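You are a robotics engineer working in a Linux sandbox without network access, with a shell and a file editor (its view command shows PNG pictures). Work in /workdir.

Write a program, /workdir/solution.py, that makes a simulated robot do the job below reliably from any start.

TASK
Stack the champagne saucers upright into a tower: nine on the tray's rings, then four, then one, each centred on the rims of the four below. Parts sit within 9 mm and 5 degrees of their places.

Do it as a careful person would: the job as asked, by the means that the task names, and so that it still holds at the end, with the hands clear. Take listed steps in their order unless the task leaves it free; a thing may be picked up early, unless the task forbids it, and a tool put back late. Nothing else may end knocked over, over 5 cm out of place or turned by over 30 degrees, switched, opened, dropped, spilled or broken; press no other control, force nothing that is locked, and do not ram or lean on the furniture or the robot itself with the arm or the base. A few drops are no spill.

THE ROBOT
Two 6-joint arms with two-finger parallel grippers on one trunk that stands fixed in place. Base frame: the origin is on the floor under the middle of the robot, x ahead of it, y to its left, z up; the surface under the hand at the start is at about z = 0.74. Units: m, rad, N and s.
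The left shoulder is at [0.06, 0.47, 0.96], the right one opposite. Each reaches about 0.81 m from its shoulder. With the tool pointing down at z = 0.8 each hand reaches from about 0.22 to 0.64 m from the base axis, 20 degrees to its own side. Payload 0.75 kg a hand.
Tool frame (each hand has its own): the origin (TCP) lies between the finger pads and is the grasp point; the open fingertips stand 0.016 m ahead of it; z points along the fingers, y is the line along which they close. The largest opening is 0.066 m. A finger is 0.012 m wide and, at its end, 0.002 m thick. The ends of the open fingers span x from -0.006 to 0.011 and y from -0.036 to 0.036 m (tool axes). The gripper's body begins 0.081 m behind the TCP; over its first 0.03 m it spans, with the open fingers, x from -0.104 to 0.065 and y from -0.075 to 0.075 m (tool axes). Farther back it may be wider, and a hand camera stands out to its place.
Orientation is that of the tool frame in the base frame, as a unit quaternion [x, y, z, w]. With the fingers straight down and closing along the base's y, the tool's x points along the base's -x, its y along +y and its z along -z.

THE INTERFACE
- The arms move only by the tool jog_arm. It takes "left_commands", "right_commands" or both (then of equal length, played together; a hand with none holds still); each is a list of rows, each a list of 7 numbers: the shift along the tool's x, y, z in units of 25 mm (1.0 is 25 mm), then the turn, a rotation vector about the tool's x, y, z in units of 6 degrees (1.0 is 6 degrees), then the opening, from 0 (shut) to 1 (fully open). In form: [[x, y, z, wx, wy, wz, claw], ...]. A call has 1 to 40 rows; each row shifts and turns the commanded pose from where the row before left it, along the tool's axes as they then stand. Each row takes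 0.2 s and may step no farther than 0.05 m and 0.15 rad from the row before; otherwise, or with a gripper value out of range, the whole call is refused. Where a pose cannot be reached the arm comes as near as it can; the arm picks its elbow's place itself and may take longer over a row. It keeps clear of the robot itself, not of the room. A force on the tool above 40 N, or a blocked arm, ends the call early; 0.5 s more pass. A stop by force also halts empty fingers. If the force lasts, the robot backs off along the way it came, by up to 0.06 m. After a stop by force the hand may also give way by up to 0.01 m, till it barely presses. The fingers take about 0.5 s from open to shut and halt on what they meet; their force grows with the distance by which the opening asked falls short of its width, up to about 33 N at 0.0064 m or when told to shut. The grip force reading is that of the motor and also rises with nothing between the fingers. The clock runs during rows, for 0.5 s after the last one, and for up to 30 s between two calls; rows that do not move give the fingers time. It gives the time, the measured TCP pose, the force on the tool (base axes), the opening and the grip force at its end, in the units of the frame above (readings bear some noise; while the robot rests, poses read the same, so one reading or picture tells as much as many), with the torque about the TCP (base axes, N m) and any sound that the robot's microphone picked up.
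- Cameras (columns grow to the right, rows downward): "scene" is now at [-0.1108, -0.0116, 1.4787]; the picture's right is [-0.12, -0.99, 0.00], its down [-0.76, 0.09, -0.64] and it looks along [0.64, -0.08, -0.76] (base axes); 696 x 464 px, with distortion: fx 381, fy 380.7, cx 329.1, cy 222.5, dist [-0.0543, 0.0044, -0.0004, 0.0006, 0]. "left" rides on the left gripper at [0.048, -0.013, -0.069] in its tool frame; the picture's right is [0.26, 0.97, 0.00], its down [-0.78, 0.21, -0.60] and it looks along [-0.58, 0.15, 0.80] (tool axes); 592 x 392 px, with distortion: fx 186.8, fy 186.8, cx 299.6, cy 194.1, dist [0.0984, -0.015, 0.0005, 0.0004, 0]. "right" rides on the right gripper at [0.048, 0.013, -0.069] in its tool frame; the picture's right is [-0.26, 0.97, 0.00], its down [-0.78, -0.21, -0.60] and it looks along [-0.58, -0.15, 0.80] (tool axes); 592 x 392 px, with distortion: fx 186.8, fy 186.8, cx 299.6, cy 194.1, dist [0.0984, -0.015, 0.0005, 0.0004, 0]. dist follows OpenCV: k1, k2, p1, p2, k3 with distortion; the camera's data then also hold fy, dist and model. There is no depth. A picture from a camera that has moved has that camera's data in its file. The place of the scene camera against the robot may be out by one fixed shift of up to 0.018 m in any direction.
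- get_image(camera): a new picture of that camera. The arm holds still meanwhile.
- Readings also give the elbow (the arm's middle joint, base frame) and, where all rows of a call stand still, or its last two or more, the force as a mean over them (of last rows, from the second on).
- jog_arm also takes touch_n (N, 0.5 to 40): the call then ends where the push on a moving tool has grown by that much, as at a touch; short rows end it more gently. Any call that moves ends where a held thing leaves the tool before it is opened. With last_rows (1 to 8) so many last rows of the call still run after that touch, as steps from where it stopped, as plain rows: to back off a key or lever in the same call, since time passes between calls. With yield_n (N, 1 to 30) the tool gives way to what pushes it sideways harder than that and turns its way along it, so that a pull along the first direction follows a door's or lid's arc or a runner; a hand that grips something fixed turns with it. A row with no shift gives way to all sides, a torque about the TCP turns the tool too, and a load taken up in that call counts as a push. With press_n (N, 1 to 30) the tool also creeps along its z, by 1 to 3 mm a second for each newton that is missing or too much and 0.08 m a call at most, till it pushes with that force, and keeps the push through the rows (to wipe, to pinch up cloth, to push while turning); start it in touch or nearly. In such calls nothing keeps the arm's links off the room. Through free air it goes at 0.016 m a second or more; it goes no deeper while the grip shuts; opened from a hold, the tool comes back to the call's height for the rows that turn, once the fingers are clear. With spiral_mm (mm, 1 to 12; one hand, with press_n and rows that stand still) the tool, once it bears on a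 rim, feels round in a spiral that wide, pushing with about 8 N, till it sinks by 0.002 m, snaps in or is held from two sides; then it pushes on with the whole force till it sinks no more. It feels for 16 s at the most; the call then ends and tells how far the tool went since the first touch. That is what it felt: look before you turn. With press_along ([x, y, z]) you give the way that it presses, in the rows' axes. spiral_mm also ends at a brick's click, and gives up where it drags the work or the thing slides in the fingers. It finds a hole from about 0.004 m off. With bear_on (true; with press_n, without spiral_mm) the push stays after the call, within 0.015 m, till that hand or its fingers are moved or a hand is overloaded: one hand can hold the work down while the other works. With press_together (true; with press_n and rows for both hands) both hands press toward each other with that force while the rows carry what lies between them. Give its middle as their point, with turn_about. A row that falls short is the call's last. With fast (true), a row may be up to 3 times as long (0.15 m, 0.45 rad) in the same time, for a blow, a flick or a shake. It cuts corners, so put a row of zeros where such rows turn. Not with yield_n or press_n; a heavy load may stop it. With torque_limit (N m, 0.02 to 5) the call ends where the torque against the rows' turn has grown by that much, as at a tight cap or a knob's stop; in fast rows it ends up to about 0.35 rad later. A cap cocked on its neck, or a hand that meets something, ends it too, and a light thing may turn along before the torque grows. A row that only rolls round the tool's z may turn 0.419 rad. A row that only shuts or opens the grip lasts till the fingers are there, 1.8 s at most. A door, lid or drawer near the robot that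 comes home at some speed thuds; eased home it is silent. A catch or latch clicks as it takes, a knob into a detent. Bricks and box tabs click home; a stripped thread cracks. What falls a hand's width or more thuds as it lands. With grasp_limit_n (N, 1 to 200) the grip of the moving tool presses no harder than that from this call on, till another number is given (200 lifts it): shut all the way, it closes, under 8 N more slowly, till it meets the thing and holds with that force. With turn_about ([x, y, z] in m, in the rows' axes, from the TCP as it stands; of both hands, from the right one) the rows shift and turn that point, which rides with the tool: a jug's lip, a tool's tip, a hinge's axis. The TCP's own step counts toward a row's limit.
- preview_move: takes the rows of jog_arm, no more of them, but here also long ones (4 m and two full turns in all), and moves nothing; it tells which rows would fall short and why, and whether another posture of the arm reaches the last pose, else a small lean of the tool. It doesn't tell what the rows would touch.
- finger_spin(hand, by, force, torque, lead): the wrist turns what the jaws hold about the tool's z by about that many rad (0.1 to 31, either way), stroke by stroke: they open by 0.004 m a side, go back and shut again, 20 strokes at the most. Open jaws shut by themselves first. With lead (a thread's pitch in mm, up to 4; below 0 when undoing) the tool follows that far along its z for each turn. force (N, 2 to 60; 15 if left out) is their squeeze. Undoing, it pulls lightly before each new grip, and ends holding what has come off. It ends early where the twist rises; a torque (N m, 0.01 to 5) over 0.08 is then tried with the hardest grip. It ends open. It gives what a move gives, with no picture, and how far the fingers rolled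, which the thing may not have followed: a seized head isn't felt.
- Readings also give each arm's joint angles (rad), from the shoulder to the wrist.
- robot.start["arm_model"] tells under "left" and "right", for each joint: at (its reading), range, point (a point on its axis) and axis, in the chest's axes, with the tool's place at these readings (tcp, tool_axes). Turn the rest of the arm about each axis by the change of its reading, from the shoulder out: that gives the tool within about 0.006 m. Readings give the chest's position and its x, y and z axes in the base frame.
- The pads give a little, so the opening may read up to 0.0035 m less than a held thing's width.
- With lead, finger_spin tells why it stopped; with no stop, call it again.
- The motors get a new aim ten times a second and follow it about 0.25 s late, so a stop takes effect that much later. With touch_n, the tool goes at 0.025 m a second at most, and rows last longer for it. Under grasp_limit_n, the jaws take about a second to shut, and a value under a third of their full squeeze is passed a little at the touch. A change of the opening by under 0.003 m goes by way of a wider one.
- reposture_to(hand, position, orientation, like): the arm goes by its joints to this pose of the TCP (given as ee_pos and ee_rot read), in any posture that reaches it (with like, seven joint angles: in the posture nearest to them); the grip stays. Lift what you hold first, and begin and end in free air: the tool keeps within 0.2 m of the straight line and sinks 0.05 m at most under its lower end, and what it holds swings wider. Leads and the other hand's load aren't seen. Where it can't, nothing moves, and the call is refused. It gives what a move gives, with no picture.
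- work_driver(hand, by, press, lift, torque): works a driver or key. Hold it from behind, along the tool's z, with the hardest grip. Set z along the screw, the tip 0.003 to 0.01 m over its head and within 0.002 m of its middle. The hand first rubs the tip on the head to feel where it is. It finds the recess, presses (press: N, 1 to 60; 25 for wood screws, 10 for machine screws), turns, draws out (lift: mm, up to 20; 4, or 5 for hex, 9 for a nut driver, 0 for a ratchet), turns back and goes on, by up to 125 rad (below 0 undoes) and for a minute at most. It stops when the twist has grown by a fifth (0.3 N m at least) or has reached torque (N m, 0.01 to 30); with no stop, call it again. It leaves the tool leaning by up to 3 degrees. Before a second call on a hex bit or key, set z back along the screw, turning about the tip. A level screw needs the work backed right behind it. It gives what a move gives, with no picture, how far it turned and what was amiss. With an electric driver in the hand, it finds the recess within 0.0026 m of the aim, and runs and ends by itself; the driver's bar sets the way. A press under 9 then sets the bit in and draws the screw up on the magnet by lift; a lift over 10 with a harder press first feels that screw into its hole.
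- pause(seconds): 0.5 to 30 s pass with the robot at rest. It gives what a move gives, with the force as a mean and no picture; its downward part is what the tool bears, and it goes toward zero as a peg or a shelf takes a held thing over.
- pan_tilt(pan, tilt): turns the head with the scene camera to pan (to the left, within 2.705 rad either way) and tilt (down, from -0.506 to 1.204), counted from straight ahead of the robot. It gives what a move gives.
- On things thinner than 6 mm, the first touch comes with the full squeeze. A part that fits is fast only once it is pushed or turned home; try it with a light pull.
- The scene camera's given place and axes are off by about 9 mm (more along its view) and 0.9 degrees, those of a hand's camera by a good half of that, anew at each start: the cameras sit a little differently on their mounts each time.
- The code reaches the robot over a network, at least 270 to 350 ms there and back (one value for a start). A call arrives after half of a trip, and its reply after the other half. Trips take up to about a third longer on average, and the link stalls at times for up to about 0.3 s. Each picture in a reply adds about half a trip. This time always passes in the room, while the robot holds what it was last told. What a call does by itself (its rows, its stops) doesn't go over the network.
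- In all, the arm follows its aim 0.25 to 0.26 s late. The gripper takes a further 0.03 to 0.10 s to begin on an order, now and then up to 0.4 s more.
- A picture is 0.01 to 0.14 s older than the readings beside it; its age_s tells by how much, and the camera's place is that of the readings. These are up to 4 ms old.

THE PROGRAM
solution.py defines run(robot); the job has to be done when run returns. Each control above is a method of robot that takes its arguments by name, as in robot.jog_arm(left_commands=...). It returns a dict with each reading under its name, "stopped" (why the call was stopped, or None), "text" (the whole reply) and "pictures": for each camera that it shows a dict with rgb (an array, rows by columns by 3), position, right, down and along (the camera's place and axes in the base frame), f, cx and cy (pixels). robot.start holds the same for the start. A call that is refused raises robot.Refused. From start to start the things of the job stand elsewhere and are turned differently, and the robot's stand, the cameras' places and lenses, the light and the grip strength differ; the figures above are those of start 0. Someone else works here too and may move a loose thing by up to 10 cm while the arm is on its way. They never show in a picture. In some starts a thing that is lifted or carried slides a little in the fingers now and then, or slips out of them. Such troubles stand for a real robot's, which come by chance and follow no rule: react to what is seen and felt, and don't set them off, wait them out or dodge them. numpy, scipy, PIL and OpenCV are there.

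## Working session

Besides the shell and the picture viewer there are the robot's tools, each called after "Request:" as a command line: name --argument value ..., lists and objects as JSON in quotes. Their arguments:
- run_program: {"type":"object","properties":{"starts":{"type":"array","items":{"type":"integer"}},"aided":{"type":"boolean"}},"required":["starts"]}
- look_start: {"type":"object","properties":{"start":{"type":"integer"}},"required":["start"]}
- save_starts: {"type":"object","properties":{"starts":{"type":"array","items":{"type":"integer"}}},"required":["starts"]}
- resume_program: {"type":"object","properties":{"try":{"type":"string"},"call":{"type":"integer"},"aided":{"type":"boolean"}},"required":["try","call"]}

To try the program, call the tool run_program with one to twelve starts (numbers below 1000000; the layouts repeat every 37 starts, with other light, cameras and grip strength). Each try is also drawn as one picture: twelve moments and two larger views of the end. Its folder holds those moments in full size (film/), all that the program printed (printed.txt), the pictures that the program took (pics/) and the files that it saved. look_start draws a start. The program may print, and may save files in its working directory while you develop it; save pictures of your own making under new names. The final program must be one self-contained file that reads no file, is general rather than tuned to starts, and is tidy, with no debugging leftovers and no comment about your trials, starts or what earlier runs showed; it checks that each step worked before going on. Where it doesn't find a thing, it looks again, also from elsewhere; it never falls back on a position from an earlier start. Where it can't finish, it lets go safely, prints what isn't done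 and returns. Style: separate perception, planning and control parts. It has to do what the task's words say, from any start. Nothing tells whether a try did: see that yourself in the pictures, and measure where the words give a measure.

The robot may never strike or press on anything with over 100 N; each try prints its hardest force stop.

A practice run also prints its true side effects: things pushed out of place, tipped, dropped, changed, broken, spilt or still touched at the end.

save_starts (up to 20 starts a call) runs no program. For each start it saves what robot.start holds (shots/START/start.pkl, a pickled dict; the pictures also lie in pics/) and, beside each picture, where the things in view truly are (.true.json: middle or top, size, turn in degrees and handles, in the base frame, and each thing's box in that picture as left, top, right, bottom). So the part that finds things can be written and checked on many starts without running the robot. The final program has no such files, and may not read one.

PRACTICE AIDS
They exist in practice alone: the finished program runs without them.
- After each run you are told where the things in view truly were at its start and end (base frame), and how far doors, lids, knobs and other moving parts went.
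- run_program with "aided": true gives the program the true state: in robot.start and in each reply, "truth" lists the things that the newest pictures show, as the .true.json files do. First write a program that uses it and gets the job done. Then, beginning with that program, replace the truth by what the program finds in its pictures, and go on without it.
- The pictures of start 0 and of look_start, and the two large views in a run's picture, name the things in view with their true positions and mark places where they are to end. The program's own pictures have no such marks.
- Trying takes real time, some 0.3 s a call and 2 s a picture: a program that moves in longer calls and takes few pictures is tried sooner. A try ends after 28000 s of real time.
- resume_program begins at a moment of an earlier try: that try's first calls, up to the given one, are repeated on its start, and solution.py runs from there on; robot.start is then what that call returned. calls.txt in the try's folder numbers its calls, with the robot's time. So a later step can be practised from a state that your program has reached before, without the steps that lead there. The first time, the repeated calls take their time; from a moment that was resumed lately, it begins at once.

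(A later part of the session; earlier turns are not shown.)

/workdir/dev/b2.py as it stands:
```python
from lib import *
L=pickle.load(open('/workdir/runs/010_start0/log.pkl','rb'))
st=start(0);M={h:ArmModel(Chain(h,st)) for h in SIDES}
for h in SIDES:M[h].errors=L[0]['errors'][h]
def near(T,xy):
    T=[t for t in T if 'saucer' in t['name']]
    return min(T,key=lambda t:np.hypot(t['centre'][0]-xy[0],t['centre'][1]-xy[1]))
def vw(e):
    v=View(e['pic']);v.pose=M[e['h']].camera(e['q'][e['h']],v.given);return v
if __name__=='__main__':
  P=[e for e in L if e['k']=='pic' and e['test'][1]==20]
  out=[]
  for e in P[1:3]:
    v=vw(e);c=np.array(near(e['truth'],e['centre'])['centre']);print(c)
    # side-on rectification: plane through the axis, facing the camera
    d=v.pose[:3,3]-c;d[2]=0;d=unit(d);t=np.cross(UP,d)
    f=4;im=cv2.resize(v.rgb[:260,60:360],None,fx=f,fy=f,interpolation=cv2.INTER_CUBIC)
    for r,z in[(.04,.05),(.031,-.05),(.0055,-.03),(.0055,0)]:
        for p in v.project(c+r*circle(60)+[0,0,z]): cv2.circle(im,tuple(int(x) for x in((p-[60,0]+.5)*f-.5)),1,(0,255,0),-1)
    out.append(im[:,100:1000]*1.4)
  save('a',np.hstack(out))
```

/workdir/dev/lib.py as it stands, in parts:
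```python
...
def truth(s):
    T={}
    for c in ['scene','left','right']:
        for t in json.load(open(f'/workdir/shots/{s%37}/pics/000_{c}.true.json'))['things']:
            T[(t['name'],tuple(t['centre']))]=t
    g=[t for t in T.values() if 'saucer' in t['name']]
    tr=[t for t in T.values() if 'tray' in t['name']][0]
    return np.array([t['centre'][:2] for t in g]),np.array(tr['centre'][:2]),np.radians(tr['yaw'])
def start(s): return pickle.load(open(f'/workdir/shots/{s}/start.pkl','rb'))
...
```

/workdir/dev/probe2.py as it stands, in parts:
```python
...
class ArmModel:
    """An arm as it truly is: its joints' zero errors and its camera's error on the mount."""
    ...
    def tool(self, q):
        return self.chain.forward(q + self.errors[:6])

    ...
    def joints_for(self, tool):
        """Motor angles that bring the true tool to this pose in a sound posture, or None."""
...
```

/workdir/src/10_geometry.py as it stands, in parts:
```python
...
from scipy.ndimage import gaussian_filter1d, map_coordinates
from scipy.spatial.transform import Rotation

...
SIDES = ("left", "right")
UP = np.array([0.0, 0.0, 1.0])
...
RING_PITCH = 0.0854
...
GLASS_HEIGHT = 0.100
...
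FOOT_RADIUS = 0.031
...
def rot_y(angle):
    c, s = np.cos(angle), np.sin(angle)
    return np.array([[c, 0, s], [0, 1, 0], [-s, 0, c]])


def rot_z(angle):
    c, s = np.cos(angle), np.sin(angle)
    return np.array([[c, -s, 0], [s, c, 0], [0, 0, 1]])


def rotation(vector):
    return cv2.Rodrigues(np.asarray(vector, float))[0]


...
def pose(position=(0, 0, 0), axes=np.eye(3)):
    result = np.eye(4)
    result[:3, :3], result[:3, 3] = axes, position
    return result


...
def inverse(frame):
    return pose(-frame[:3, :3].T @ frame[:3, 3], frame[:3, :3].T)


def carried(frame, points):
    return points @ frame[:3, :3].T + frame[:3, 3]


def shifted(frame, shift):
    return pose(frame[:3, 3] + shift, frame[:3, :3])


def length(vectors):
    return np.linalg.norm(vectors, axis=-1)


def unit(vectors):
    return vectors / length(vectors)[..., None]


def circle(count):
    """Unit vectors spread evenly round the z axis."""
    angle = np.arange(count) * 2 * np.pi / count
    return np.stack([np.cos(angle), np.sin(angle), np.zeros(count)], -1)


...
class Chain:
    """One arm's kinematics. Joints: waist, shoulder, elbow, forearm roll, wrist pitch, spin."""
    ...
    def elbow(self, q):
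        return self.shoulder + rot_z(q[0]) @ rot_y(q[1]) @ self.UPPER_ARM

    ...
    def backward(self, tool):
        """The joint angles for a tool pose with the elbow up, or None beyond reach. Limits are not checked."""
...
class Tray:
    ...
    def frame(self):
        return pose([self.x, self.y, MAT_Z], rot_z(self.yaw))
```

View /workdir/tmp/a.png

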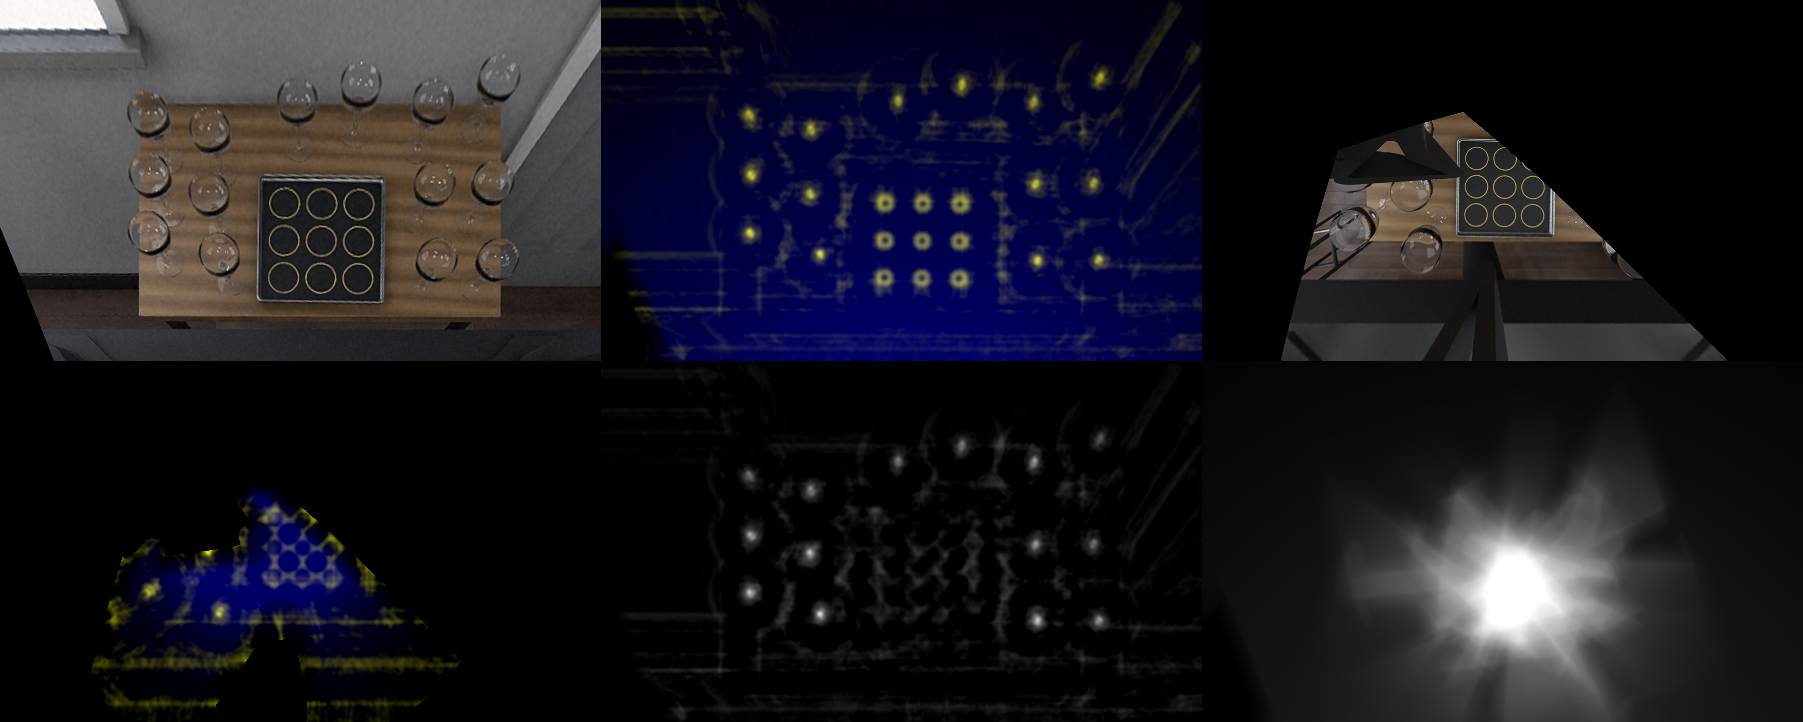

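```bash
cd /workdir; cat > dev/b6.py <<'E'
from b2 import *
P=[e for e in L if e['k']=='pic'];F=dict(pickle.load(open('/workdir/tmp/fits.pkl','rb')))
for i,e in enumerate(P):
    if e['tag'] not in('down','shut','lift'):continue
    h=e['h'];T=M[h].tool(e['q'][h]);G=inverse(T)@F[i];s=e['test'][0]
    up=G[:3,2];tip=carried(inverse(G),np.array([0,0,.016]))
    # azimuth of tip relative to the tool's y
    y=G[1,:3]*s;az=np.degrees(np.arctan2(tip[1],tip[0])-np.arctan2(y[1],y[0]));az=(az+180)%360-180
    print(e['test'],e['tag'],'beta',np.degrees(np.arcsin(-up[1]*s)).round(1),'alpha',np.degrees(np.arctan2(up[0],-up[2])).round(1),'tip r,z',(length(tip[:2])*1e3).round(1),(tip[2]*1e3).round(1),'az',az.round(1),'w',e['reply'][h+'_width'])
E
cd dev; python b6.py; cd ..; python - <<'E'
import pickle
L=pickle.load(open('runs/010_start0/log.pkl','rb'))
print([e for e in L if e['k']=='go'][5]['reply']['text'])
E
```

```text
(1, 0, 12, 0.008, 200) down beta 12.1 alpha 0.1 tip r,z 33.3 -16.0 az 6.1 w 0.026
(1, 0, 12, 0.008, 200) shut beta 6.3 alpha 3.7 tip r,z 35.3 -18.3 az -10.4 w 0.0041
(1, 0, 12, 0.008, 200) lift beta 6.6 alpha 3.9 tip r,z 35.7 -17.0 az -8.9 w 0.0041
(1, 0, 12, 0.003, 200) down beta 12.2 alpha 0.1 tip r,z 32.7 -10.2 az 5.1 w 0.026
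(1, 0, 12, 0.003, 200) shut beta 5.2 alpha 1.1 tip r,z 36.6 -11.0 az -3.0 w 0.0027
(1, 0, 12, 0.003, 200) lift beta 6.2 alpha -2.8 tip r,z 14.7 48.6 az -174.5 w 0.0
(1, 0, 12, 0.013, 200) down beta 11.6 alpha 0.4 tip r,z 38.8 -22.6 az 4.3 w 0.026
(1, 0, 12, 0.013, 200) shut beta 11.7 alpha 1.1 tip r,z 34.1 -21.4 az -5.3 w 0.0051
(1, 0, 12, 0.013, 200) lift beta 15.5 alpha -0.0 tip r,z 34.4 -21.0 az -3.8 w 0.0048
(-1, 0, 6, 0.008, 200) down beta 5.8 alpha -0.1 tip r,z 38.4 -18.4 az 2.0 w 0.0267
(-1, 0, 6, 0.008, 200) shut beta 6.3 alpha -0.9 tip r,z 35.2 -18.0 az 6.2 w 0.0034
(-1, 0, 6, 0.008, 200) lift beta 10.0 alpha -0.0 tip r,z 36.1 -17.8 az 6.6 w 0.0032
(1, 0, 18, 0.008, 200) down beta 17.9 alpha 1.5 tip r,z 39.0 -16.0 az 12.8 w 0.0262
(1, 0, 18, 0.008, 200) shut beta 5.8 alpha 5.7 tip r,z 36.5 -15.0 az -8.3 w 0.0037
(1, 0, 18, 0.008, 200) lift beta 5.5 alpha 5.4 tip r,z 35.5 -16.6 az -7.9 w 0.0037
(1, 0, 12, 0.008, 12) down beta 11.6 alpha 0.3 tip r,z 39.7 -18.5 az 2.5 w 0.0269
(1, 0, 12, 0.008, 12) shut beta 8.9 alpha 2.1 tip r,z 35.4 -17.2 az -6.2 w 0.0034
(1, 0, 12, 0.008, 12) lift beta 11.2 alpha 0.9 tip r,z 35.6 -18.7 az -4.0 w 0.0034
(1, -30, 10, 0.008, 200) down beta 8.9 alpha 29.4 tip r,z 41.4 -16.4 az 5.9 w 0.0262
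(1, -30, 10, 0.008, 200) shut beta 2.5 alpha 27.9 tip r,z 38.5 -12.1 az 5.7 w 0.0043
(1, -30, 10, 0.008, 200) lift beta 5.2 alpha 27.2 tip r,z 36.1 -18.3 az 9.0 w 0.0043
(-1, -50, 8, 0.007, 200) down beta 7.5 alpha 50.7 tip r,z 39.3 -7.7 az -12.4 w 0.0264
(-1, -50, 8, 0.007, 200) shut beta 6.7 alpha 56.4 tip r,z 38.8 -6.9 az -7.0 w 0.0049
(-1, -50, 8, 0.007, 200) lift beta 5.5 alpha 53.8 tip r,z 38.4 -7.8 az -6.3 w 0.0043
(1, 20, 10, 0.008, 200) down beta 9.2 alpha -19.3 tip r,z 38.8 -21.1 az 1.2 w 0.0262
(1, 20, 10, 0.008, 200) shut beta 8.8 alpha -18.5 tip r,z 35.5 -20.4 az -7.6 w 0.0049
(1, 20, 10, 0.008, 200) lift beta 10.3 alpha -17.4 tip r,z 35.9 -21.1 az -10.0 w 0.0049
time_s: 174.0
left_ee_pos: [0.2782, 0.4189, 1.1454]
left_ee_rot: [0.001, 1.0, 0.002, -0.008]
left_contact_force: [0.4, -1.2, -0.1]
left_moment: [-0.02, 0.02, -0.01]
left_width: 0.033
left_grasp_force: 0.1
left_joint angles: [0.232, -0.394, 0.0, 1.676, -0.002, 1.876, 0.229]
left_elbow: [0.001, 0.4842, 1.26]
right_ee_pos: [0.2848, -0.2996, 0.8968]
right_ee_rot: [0.899, -0.428, 0.044, -0.085]
right_contact_force: [0.0, -0.9, -4.8]
right_moment: [0.02, 0.01, 0.05]
right_width: 0.0041
right_grasp_force: 33.2
right_joint angles: [0.649, -0.201, 0.0, 2.386, -0.002, 0.763, -1.602]
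right_elbow: [0.0588, -0.4709, 1.266]
right joints allow a turn about the tool's z of: [4.538, -1.396]
chest position: [0.0001, 0.0, 0.9601]
chest axes: [[1.0, 0.0, 0.0], [0.0, 1.0, 0.0], [0.0, 0.0, 1.0]]
head pan, tilt: [-0.12, 0.871]
```

```bash
cd /workdir; cat > src/40_planning.py <<'E'


# ======================================================================================
# Planning: grips, free space, routes, and which saucer goes where
# ======================================================================================

OPENING = 0.022
HOVER = 0.045
SLOTS = [(tier, i - (2 - tier) / 2, j - (2 - tier) / 2)
         for tier in range(3) for i in range(3 - tier) for j in range(3 - tier)]
SLOT_PITCH = RING_PITCH + 0.001
IMPOSSIBLE = 100.0


def box_points(*spans):
    """Points over the surface of a box."""
    ticks = [np.linspace(low, high, int(np.ceil((high - low) / 0.022)) + 1) for low, high in spans]
    points = np.stack(np.meshgrid(*ticks), -1).reshape(-1, 3)
    return points[(points[:, :, None] == np.array(spans)).any((1, 2))]


FINGER_POINTS = np.vstack([(np.linspace(FINGER[:-4], FINGER[4:], 5).reshape(-1, 3) + [0, OPENING / 2, 0]) * [1, sign, 1]
                           for sign in (-1, 1)])
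BODY_POINTS = np.vstack([box_points((-0.035, 0.03), (-0.075, 0.075), (-0.10, -0.072)),
                         box_points((0.03, 0.065), (-0.025, 0.04), (-0.11, -0.068)) * [1, 1, 1],
                         box_points((0.03, 0.065), (-0.04, 0.0), (-0.11, -0.068)),
                         box_points((-0.12, -0.035), (-0.035, 0.035), (-0.14, -0.09))])
SAUCER_POINTS = np.vstack([radius * circle(16) + z * UP for radius, z in
                           ((0.041, 0), (0.038, -0.02), (0.025, -0.038), (FOOT_RADIUS, -GLASS_HEIGHT))])


@dataclass(frozen=True)
class Grip:
    """A pinch on the bowl's wall. `sign` tells which finger is inside, `lean` how far the hand lies back."""
    side: str
    sign: int
    lean: float

    WALL_SLOPE = np.radians(11)
    WALL_RADIUS = 0.0395

    @property
    def hold(self):
        """The tool's pose in the saucer's frame."""
        wall = rot_y(self.WALL_SLOPE) @ rot_z(self.sign * np.pi / 2) @ np.diag([1.0, -1, -1])
        tips = self.WALL_RADIUS * np.eye(3)[0] + wall @ [-0.013 * np.sin(self.lean), 0, 0.019 * np.cos(self.lean)]
        axes = wall @ rot_y(-self.lean)
        return pose(tips - 0.016 * axes[:, 2], axes)

    @property
    def cost(self):
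        """The hand's camera sees rim and foot best at a small lean, with the bowl on the side it looks toward."""
        return (((np.degrees(self.lean) - 22) / 14) ** 2 * 0.5
                + 0.4 * (self.sign == (1 if self.side == "left" else -1)))


GRIPS = [Grip(side, sign, np.radians(lean)) for side in SIDES for sign in (1, -1) for lean in (10, 20, 30, 38, 45, 52)]


@dataclass
class World:
    """What stands where; a saucer's place is the middle of its rim."""
    tray: Tray
    loose: list = field(default_factory=list)
    stacked: dict = field(default_factory=dict)
    wall: float = 0.0

    def place_of(self, slot):
        tier, i, j = slot
        return carried(self.tray.frame, np.array([i * SLOT_PITCH, j * SLOT_PITCH, (tier + 1) * GLASS_HEIGHT]))

    def rims(self):
        return self.loose + list(self.stacked.values())


def parked_joints(chain):
    return chain.backward(pose([0.28, 0.42 * np.sign(chain.shoulder[1]), 1.15], np.diag([-1.0, 1, -1])))


class Space:
    """The room that one arm has among the saucers, while the other is parked."""

    def __init__(self, model, rims, wall):
        self.model, self.wall = model, wall
        x, y, _ = model.chain.shoulder
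        self.posts = np.array([(*rim[:2], 0.041, rim[2] - GLASS_HEIGHT, rim[2]) for rim in rims]
                              + [(x, y, 0.08, 0.8, 1.02), (0.30, -0.42 * np.sign(y), 0.11, 1.11, 1.5)])

    def distance(self, points):
        x, y, z = points.T
        out = np.hypot(x[:, None] - self.posts[:, 0], y[:, None] - self.posts[:, 1]) - self.posts[:, 2]
        over = np.maximum(z[:, None] - self.posts[:, 4], self.posts[:, 3] - z[:, None])
        posts = np.where((out > 0) & (over > 0), np.hypot(out, over), np.maximum(out, over)).min(1)
        platform = np.maximum(x - 0.19, z - 0.835)
        return np.minimum.reduce([posts, platform, z - 0.754, self.wall - x])

    def clearance(self, q, hold=None):
        """The least distance of the hand, the forearm and a held saucer from anything."""
        tool = self.model.tool(q)
        points = [carried(tool, FINGER_POINTS), carried(tool, BODY_POINTS)]
        if hold is not None:
            points.append(carried(tool @ inverse(hold), SAUCER_POINTS))
        wrist = tool[:3, 3] - Chain.HAND * tool[:3, 2]
        links = np.vstack([np.linspace(wrist, wrist + 0.08 * tool[:3, 2], 3),
                           np.linspace(wrist, self.model.chain.elbow(q), 8)])
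        return min(self.distance(np.vstack(points)).min(), self.distance(links).min() - 0.04)

    def is_free(self, start, end, hold, margin):
        """Whether the straight way in the joints keeps the margin, or as much of it as its ends have."""
        steps = int(np.abs((end - start) * [1, 1, 1, 0.5, 0.5, 0.3]).sum() / 0.035) + 2
        first, last = (min(margin, self.clearance(q, hold) - 0.003) for q in (start, end))
        for share in np.random.default_rng(0).permutation(np.linspace(0, 1, steps + 1)[1:-1]):
            needed = min(margin, first + 0.003 * share * steps, last + 0.003 * (1 - share) * steps)
            if self.clearance(start + share * (end - start), hold) < needed:
                return False
        return True


@dataclass
class Stance:
    """A way to have a saucer at some place: its pose there and the arm's joint angles."""
    cost: float
    saucer: np.ndarray
    q: np.ndarray


def stances(model, hold, rim):
    """All sound ways to hold an upright saucer at a place, the most comfortable first."""
    found = []
    if length(rim - model.chain.shoulder) < 0.85:
        for yaw in np.radians(np.arange(0, 360, 7.5)):
            saucer = pose(rim, rot_z(yaw))
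            q = model.joints_for(saucer @ hold)
            if q is not None and model.joints_for(shifted(saucer, HOVER * UP) @ hold) is not None:
                strain = (0.5 * q[3] ** 2 + 0.05 * q[5] ** 2 + 12 * max(0.95 - q[2], 0) ** 2
                          + 6 * max(0.7 - q[4], 0) ** 2 + 6 * max(q[2] - 2.3, 0) ** 2)
                found.append(Stance(strain, saucer, q))
    return sorted(found, key=lambda stance: stance.cost)


def best_stance(space, options):
    """The stance that is best for both comfort and room, or None."""
    best = None
    for stance in options:
        if best is not None and stance.cost >= best.cost:
            break
        room = space.clearance(stance.q)
        cost = stance.cost + (max(0.016 - room, 0) / 0.007) ** 2
        if room > 0.002 and (best is None or cost < best.cost):
            best = Stance(cost, stance.saucer, stance.q)
    return best


def ladder(model, saucer, hold):
    """Joint angles that raise a saucer step by step; where the arm is too short, it tips toward the shoulder."""
    foot = saucer[:3, 3] - GLASS_HEIGHT * UP
    axis = unit(np.cross(UP, model.chain.shoulder - foot))
    rungs = []
    for height in np.arange(HOVER, 0.37, 0.04):
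        tipped = (pose(foot + height * UP, rotation(axis * angle)) @ pose(-foot) @ saucer @ hold
                  for angle in np.radians(np.arange(0, 41, 4) if rungs else [0]))
        q = next((q for q in map(model.joints_for, tipped) if q is not None), None)
        if q is None:
            break
        rungs.append(q)
    return rungs


def route(space, ascent, descent, hold=None):
    """Up one ladder, across, and down the other, as low as is free. None if there is no such way."""
    margin = 0.022
    up, down = ([k for k, q in enumerate(rungs) if space.clearance(q, hold) >= margin or len(rungs) == 1]
                for rungs in (ascent, descent))
    pairs = sorted(((i, j) for i in up for j in down), key=sum)
    for across in ([], [parked_joints(space.model.chain)]):
        for i, j in pairs:
            way = [ascent[i], *across, descent[j]]
            if all(space.is_free(a, b, hold, margin) for a, b in zip(way, way[1:])):
                return ascent[:i] + way + descent[:j][::-1]
    return None


class Planner:
    """Chooses the next saucer, its grip and its slot so that all the others can still follow."""

    def __init__(self, models):
        self.models = models
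        self.known = {}

    def stance(self, grip, rim, others, wall):
        key = (grip, *np.round(rim, 4))
        if key not in self.known:
            self.known[key] = stances(self.models[grip.side], grip.hold, rim)
        return best_stance(Space(self.models[grip.side], others, wall), self.known[key])

    def costs(self, rim, others, wall):
        """For each grip, the cost of holding a saucer at this place."""
        others = [other for other in others if other is not rim]
        found = [self.stance(grip, rim, others, wall) for grip in GRIPS]
        return np.array([IMPOSSIBLE if stance is None else stance.cost for stance in found])

    def table(self, world, slots):
        """Costs by saucer, slot and grip."""
        places = {slot: world.stacked.get(slot, world.place_of(slot)) for slot in SLOTS}
        lowest = slots[0][0]
        picks, puts = {}, []
        for tier in {slot[0] for slot in slots}:
            tower = [places[s] for s in SLOTS if s in world.stacked or tier > lowest and s[0] <= min(tier, 1)]
            picks[tier] = [self.costs(rim, world.loose + tower, world.wall) for rim in world.loose]
        for slot in slots:
            around = [places[s] for s in SLOTS if s[0] < slot[0] or s in world.stacked
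                      or s[0] == slot[0] and s[1] >= slot[1]]
            puts.append(self.costs(places[slot], world.loose + around, world.wall))
        table = np.array([picks[slot[0]] for slot in slots]) + np.array(puts)[:, None] + [grip.cost for grip in GRIPS]
        return np.minimum(table, IMPOSSIBLE).transpose(1, 0, 2)
E
sed -i 's/^from scipy.spatial.transform/from scipy.optimize import linear_sum_assignment\nfrom scipy.spatial.transform/' src/10_geometry.py
cat > dev/c1.py <<'E'
from lib import *
g=Grip('right',1,np.radians(20));print(g.hold);print(carried(g.hold,np.array([.048,0,-.069])),len(BODY_POINTS),len(FINGER_POINTS))
for s in range(37):
    st=start(s);M={h:ArmModel(Chain(h,st)) for h in SIDES};G,c,yaw=truth(s)
    yaw=(yaw+np.pi/4)%(np.pi/2)-np.pi/4
    W=World(Tray(*c,yaw),[np.r_[p,.84] for p in G]);W.wall=max(G[:,0].max()+.041,c[0]+.15)+.005
    t=time.time();P=Planner(M);T=P.table(W,SLOTS);C=T.min(2);r,k=linear_sum_assignment(C)
    o=np.argsort(k);print(s,len(G),c,round(W.wall,3),' '.join('%s%d%s:%.0f'%(GRIPS[T[i,j].argmin()].side[0],np.degrees(GRIPS[T[i,j].argmin()].lean).round(),'+' if GRIPS[T[i,j].argmin()].sign>0 else '-',C[i,j]) for i,j in zip(r[o],k[o])),round(time.time()-t,1))
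E
cd dev; timeout 560 python c1.py
```

```text
[[-0.0653  0.9816 -0.1793  0.039 ]
 [ 0.9397 -0.     -0.342   0.001 ]
 [-0.3357 -0.1908 -0.9224 -0.0028]
 [ 0.      0.      0.      1.    ]]
[0.0482 0.0697 0.0448] 226 80
0 14 [ 0.421 -0.043] 0.73 l20-:0 l20-:0 r20+:0 l45-:2 l20-:0 r20+:0 r20+:0 r20+:0 l20-:0 r20+:0 l20-:0 r20+:0 l20-:0 r30+:1 2.9
1 14 [0.426 0.067] 0.684 l20-:0 r20+:0 r30+:0 r20+:0 r20+:0 l20-:0 r20+:0 l20-:0 l20-:0 r20+:0 l20-:0 l20-:0 l20-:0 l20-:0 3.3
2 14 [0.408 0.012] 0.686 l20-:0 r20+:0 r20+:0 l20-:0 r20+:0 r30+:0 r20+:0 l20-:0 l20-:0 l20-:0 r20+:0 r20+:0 l20-:0 l20-:0 3.3
3 14 [ 0.447 -0.046] 0.702 r20+:0 l20-:0 r20+:0 r20+:0 l20-:0 l20-:0 r20+:0 r20+:0 l20-:0 r20+:0 l20-:0 r20+:0 l20-:0 r20+:0 3.0
4 14 [ 0.47 -0.04] 0.736 l45-:3 l20-:0 r20+:0 r20+:0 l20-:0 l20-:0 r20+:0 r30+:1 l20-:0 r20+:0 l20-:0 r20+:0 l20-:0 r20+:0 2.6
5 14 [ 0.434 -0.031] 0.729 l20-:0 l20-:0 r20+:0 r20+:0 l20-:0 r20+:0 r20+:0 r20+:0 l20-:0 r20+:0 r20+:0 l38-:1 l20-:0 r38+:1 2.9
6 14 [0.404 0.044] 0.703 l20-:0 r20+:0 r20+:0 l20-:0 r20+:0 r30+:0 l30-:1 l20-:0 l20-:0 r20+:0 l20-:0 r20+:0 l20-:0 l20-:0 3.0
7 14 [0.4   0.024] 0.684 l20-:0 r20+:0 r20+:0 l20-:0 r20+:0 l20-:0 l45-:2 r20+:0 l20-:0 r20+:0 r20+:0 r20+:0 l20-:0 l20-:0 3.1
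8 14 [ 0.396 -0.047] 0.691 l20-:0 l20-:0 r20+:0 r20+:0 l20-:0 r20+:0 r20+:0 r20+:0 r38+:1 r20+:0 l20-:0 r20+:0 l20-:0 r30+:0 3.3
9 14 [ 0.452 -0.034] 0.745 l30-:0 l20-:0 r52+:4 r20+:0 l20-:0 l20-:0 r20+:0 r20+:0 l20-:0 r20+:0 l20-:0 r20+:0 l20-:0 r20+:0 2.6
10 14 [0.532 0.024] 0.687 r20+:0 r20+:0 l20-:0 r20+:0 l20-:0 l20-:0 r30+:1 l38-:1 l20-:0 r20+:0 l20-:0 r30+:1 l30-:0 l38-:1 2.7
11 14 [0.343 0.019] 0.635 l30-:0 l10-:1 r20+:0 l20-:0 r20+:0 r20+:0 l20-:0 r20+:0 l20-:0 l20-:0 r20+:0 r20+:0 l20-:0 r20+:0 3.7
12 14 [ 0.398 -0.022] 0.688 l20-:0 l20-:0 r20+:0 l45-:2 l20-:0 r20+:0 r20+:0 l20-:0 l20-:0 l20-:0 l20-:0 r20+:0 r20+:0 r20+:0 3.4
13 14 [0.396 0.019] 0.686 l20-:0 r20+:0 r20+:0 l20-:0 r20+:0 r38+:1 r20+:0 r20+:0 l20-:0 r20+:0 r20+:0 l20-:0 l20-:0 l20-:0 3.2
14 14 [0.42 0.01] 0.686 l20-:0 r20+:0 r20+:0 l20-:0 r20+:0 r38+:1 r20+:0 l20-:0 l20-:0 l20-:0 r20+:0 r20+:0 l20-:0 l20-:0 3.0
15 14 [0.41  0.049] 0.679 l20-:0 r20+:0 r20+:0 l20-:0 r20+:0 l20-:0 r20+:0 l20-:0 l20-:0 r20+:0 l20-:0 r30+:0 l20-:0 l30-:0 3.1
16 14 [ 0.396 -0.098] 0.681 r10+:0 l20-:0 l20-:0 r10+:0 l20-:0 l20-:0 r20+:0 r20+:0 r30+:1 r20+:0 l20-:0 r20+:0 r20+:0 r30+:0 3.3
17 14 [ 0.419 -0.104] 0.696 r10+:0 l20-:0 l20-:0 r20-:1 r20+:0 l20-:0 r20+:0 r20+:0 r30+:1 r20+:0 l20-:0 r20+:0 r20+:0 r30+:0 3.1
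18 14 [ 0.398 -0.035] 0.706 l20-:0 l20-:0 r20+:0 l30-:0 l20-:0 r20+:0 r20+:0 r20+:0 l20-:0 l20-:0 l20-:0 r20+:0 r20+:0 r20+:0 3.4
19 14 [ 0.41  -0.041] 0.675 l20-:0 l20-:0 r20+:0 l30-:0 l20-:0 r20+:0 r20+:0 r20+:0 l20-:0 r20+:0 l20-:0 r20+:0 r30+:0 r20+:0 3.5
20 14 [ 0.418 -0.131] 0.704 r10+:0 l20-:0 l20-:0 r10+:1 r20+:0 l20-:0 r20+:0 r20+:0 r30+:0 r20+:0 l20-:0 r20+:0 l38+:4 r20+:0 3.2
21 14 [ 0.426 -0.123] 0.732 r10+:1 l20-:0 l20-:0 r10+:0 r20+:0 l20-:0 r20+:0 r20+:0 r20+:0 r20+:0 l20-:0 r20+:0 l38+:3 r38+:1 2.8
22 14 [ 0.42 -0.04] 0.682 l20-:0 l20-:0 r20+:0 l45-:2 l20-:0 r20+:0 r20+:0 l30-:0 r30+:0 r20+:0 l20-:0 r20+:0 l20-:0 r30+:0 3.2
23 14 [ 0.386 -0.047] 0.677 l20-:0 l20-:0 r20+:0 l45-:2 l20-:0 r20+:0 r20+:0 r20+:0 l20-:0 l20-:0 r20+:0 r20+:0 r30+:0 r20+:0 3.5
24 14 [0.473 0.004] 0.738 l20-:0 r20+:0 r20+:0 r20+:0 l20-:0 l20-:0 r20+:0 l30-:1 l20-:0 r20+:0 l20-:0 r20+:0 l20-:0 r30+:1 2.8
25 14 [ 0.403 -0.092] 0.69 r10+:0 l20-:0 l20-:0 r10+:0 l20-:0 l20-:0 r20+:0 r20+:0 r20+:0 r20+:0 l20-:0 r20+:0 l30-:0 r20+:0 3.5
26 14 [ 0.415 -0.039] 0.705 l20-:0 l20-:0 r20+:0 l38-:1 l20-:0 r20+:0 r20+:0 r20+:0 r30+:1 r20+:0 l20-:0 r20+:0 l20-:0 r30+:0 3.2
27 14 [ 0.398 -0.093] 0.677 l30-:0 l20-:0 r20+:0 r20+:0 l20-:0 l20-:0 r20+:0 r20+:0 r20+:0 r20+:0 l20-:0 r20+:0 r20+:0 r20+:0 3.3
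28 14 [ 0.382 -0.073] 0.662 l30-:0 l20-:0 r20+:0 r10+:0 l20-:0 r20+:0 r20+:0 r20+:0 l20-:0 r20+:0 l20-:0 r20+:0 l20-:0 r20+:0 3.8
29 14 [0.443 0.004] 0.74 l20-:0 r20+:0 r20+:0 l52-:4 l20-:0 r30+:0 r20+:0 l20-:0 l20-:0 r20+:0 l20-:0 r20+:0 l20-:0 l30-:0 2.9
30 14 [ 0.42 -0.09] 0.705 r10+:0 l20-:0 l20-:0 r10+:0 l20-:0 l20-:0 r20+:0 r20+:0 r30+:0 r20+:0 l20-:0 r20+:0 r20+:0 r30+:0 3.0
31 14 [ 0.466 -0.054] 0.731 l30-:1 l20-:0 l20-:0 r20+:0 l20-:0 l20-:0 r20+:0 r20+:0 r45+:2 l38-:2 l20-:0 r20+:0 r30+:0 r20+:0 2.6
32 14 [ 0.391 -0.037] 0.697 l20-:0 l20-:0 r20+:0 l30-:0 l20-:0 r20+:0 r20+:0 l20-:0 l20-:0 l30-:0 r20+:0 r20+:0 r20+:0 r20+:0 3.5
33 14 [ 0.323 -0.143] 0.644 r20+:1 r20-:3 r20+:0 r10+:1 l20-:0 l20-:0 r20+:0 r20+:0 l20-:0 r20+:0 l20-:0 r20+:0 r20+:0 r20+:0 4.5
34 14 [ 0.468 -0.124] 0.727 r38+:2 l20-:0 l20-:0 r10+:0 r20+:0 l20-:0 r20+:0 r20+:0 r30+:0 r20+:0 l30-:0 r20+:0 r20+:0 r20+:0 2.7
35 14 [ 0.406 -0.049] 0.675 l20-:0 l20-:0 r20+:0 r20+:0 l20-:0 l20-:0 r20+:0 r20+:0 r38+:1 l20-:0 l20-:0 r20+:0 l20-:0 r20+:0 3.3
36 14 [ 0.446 -0.031] 0.733 l20-:0 l20-:0 r20+:0 r20+:0 l20-:0 r52+:4 r20+:0 r20+:0 l20-:0 l30-:0 l20-:0 r20+:0 l20-:0 r30+:0 2.8
```

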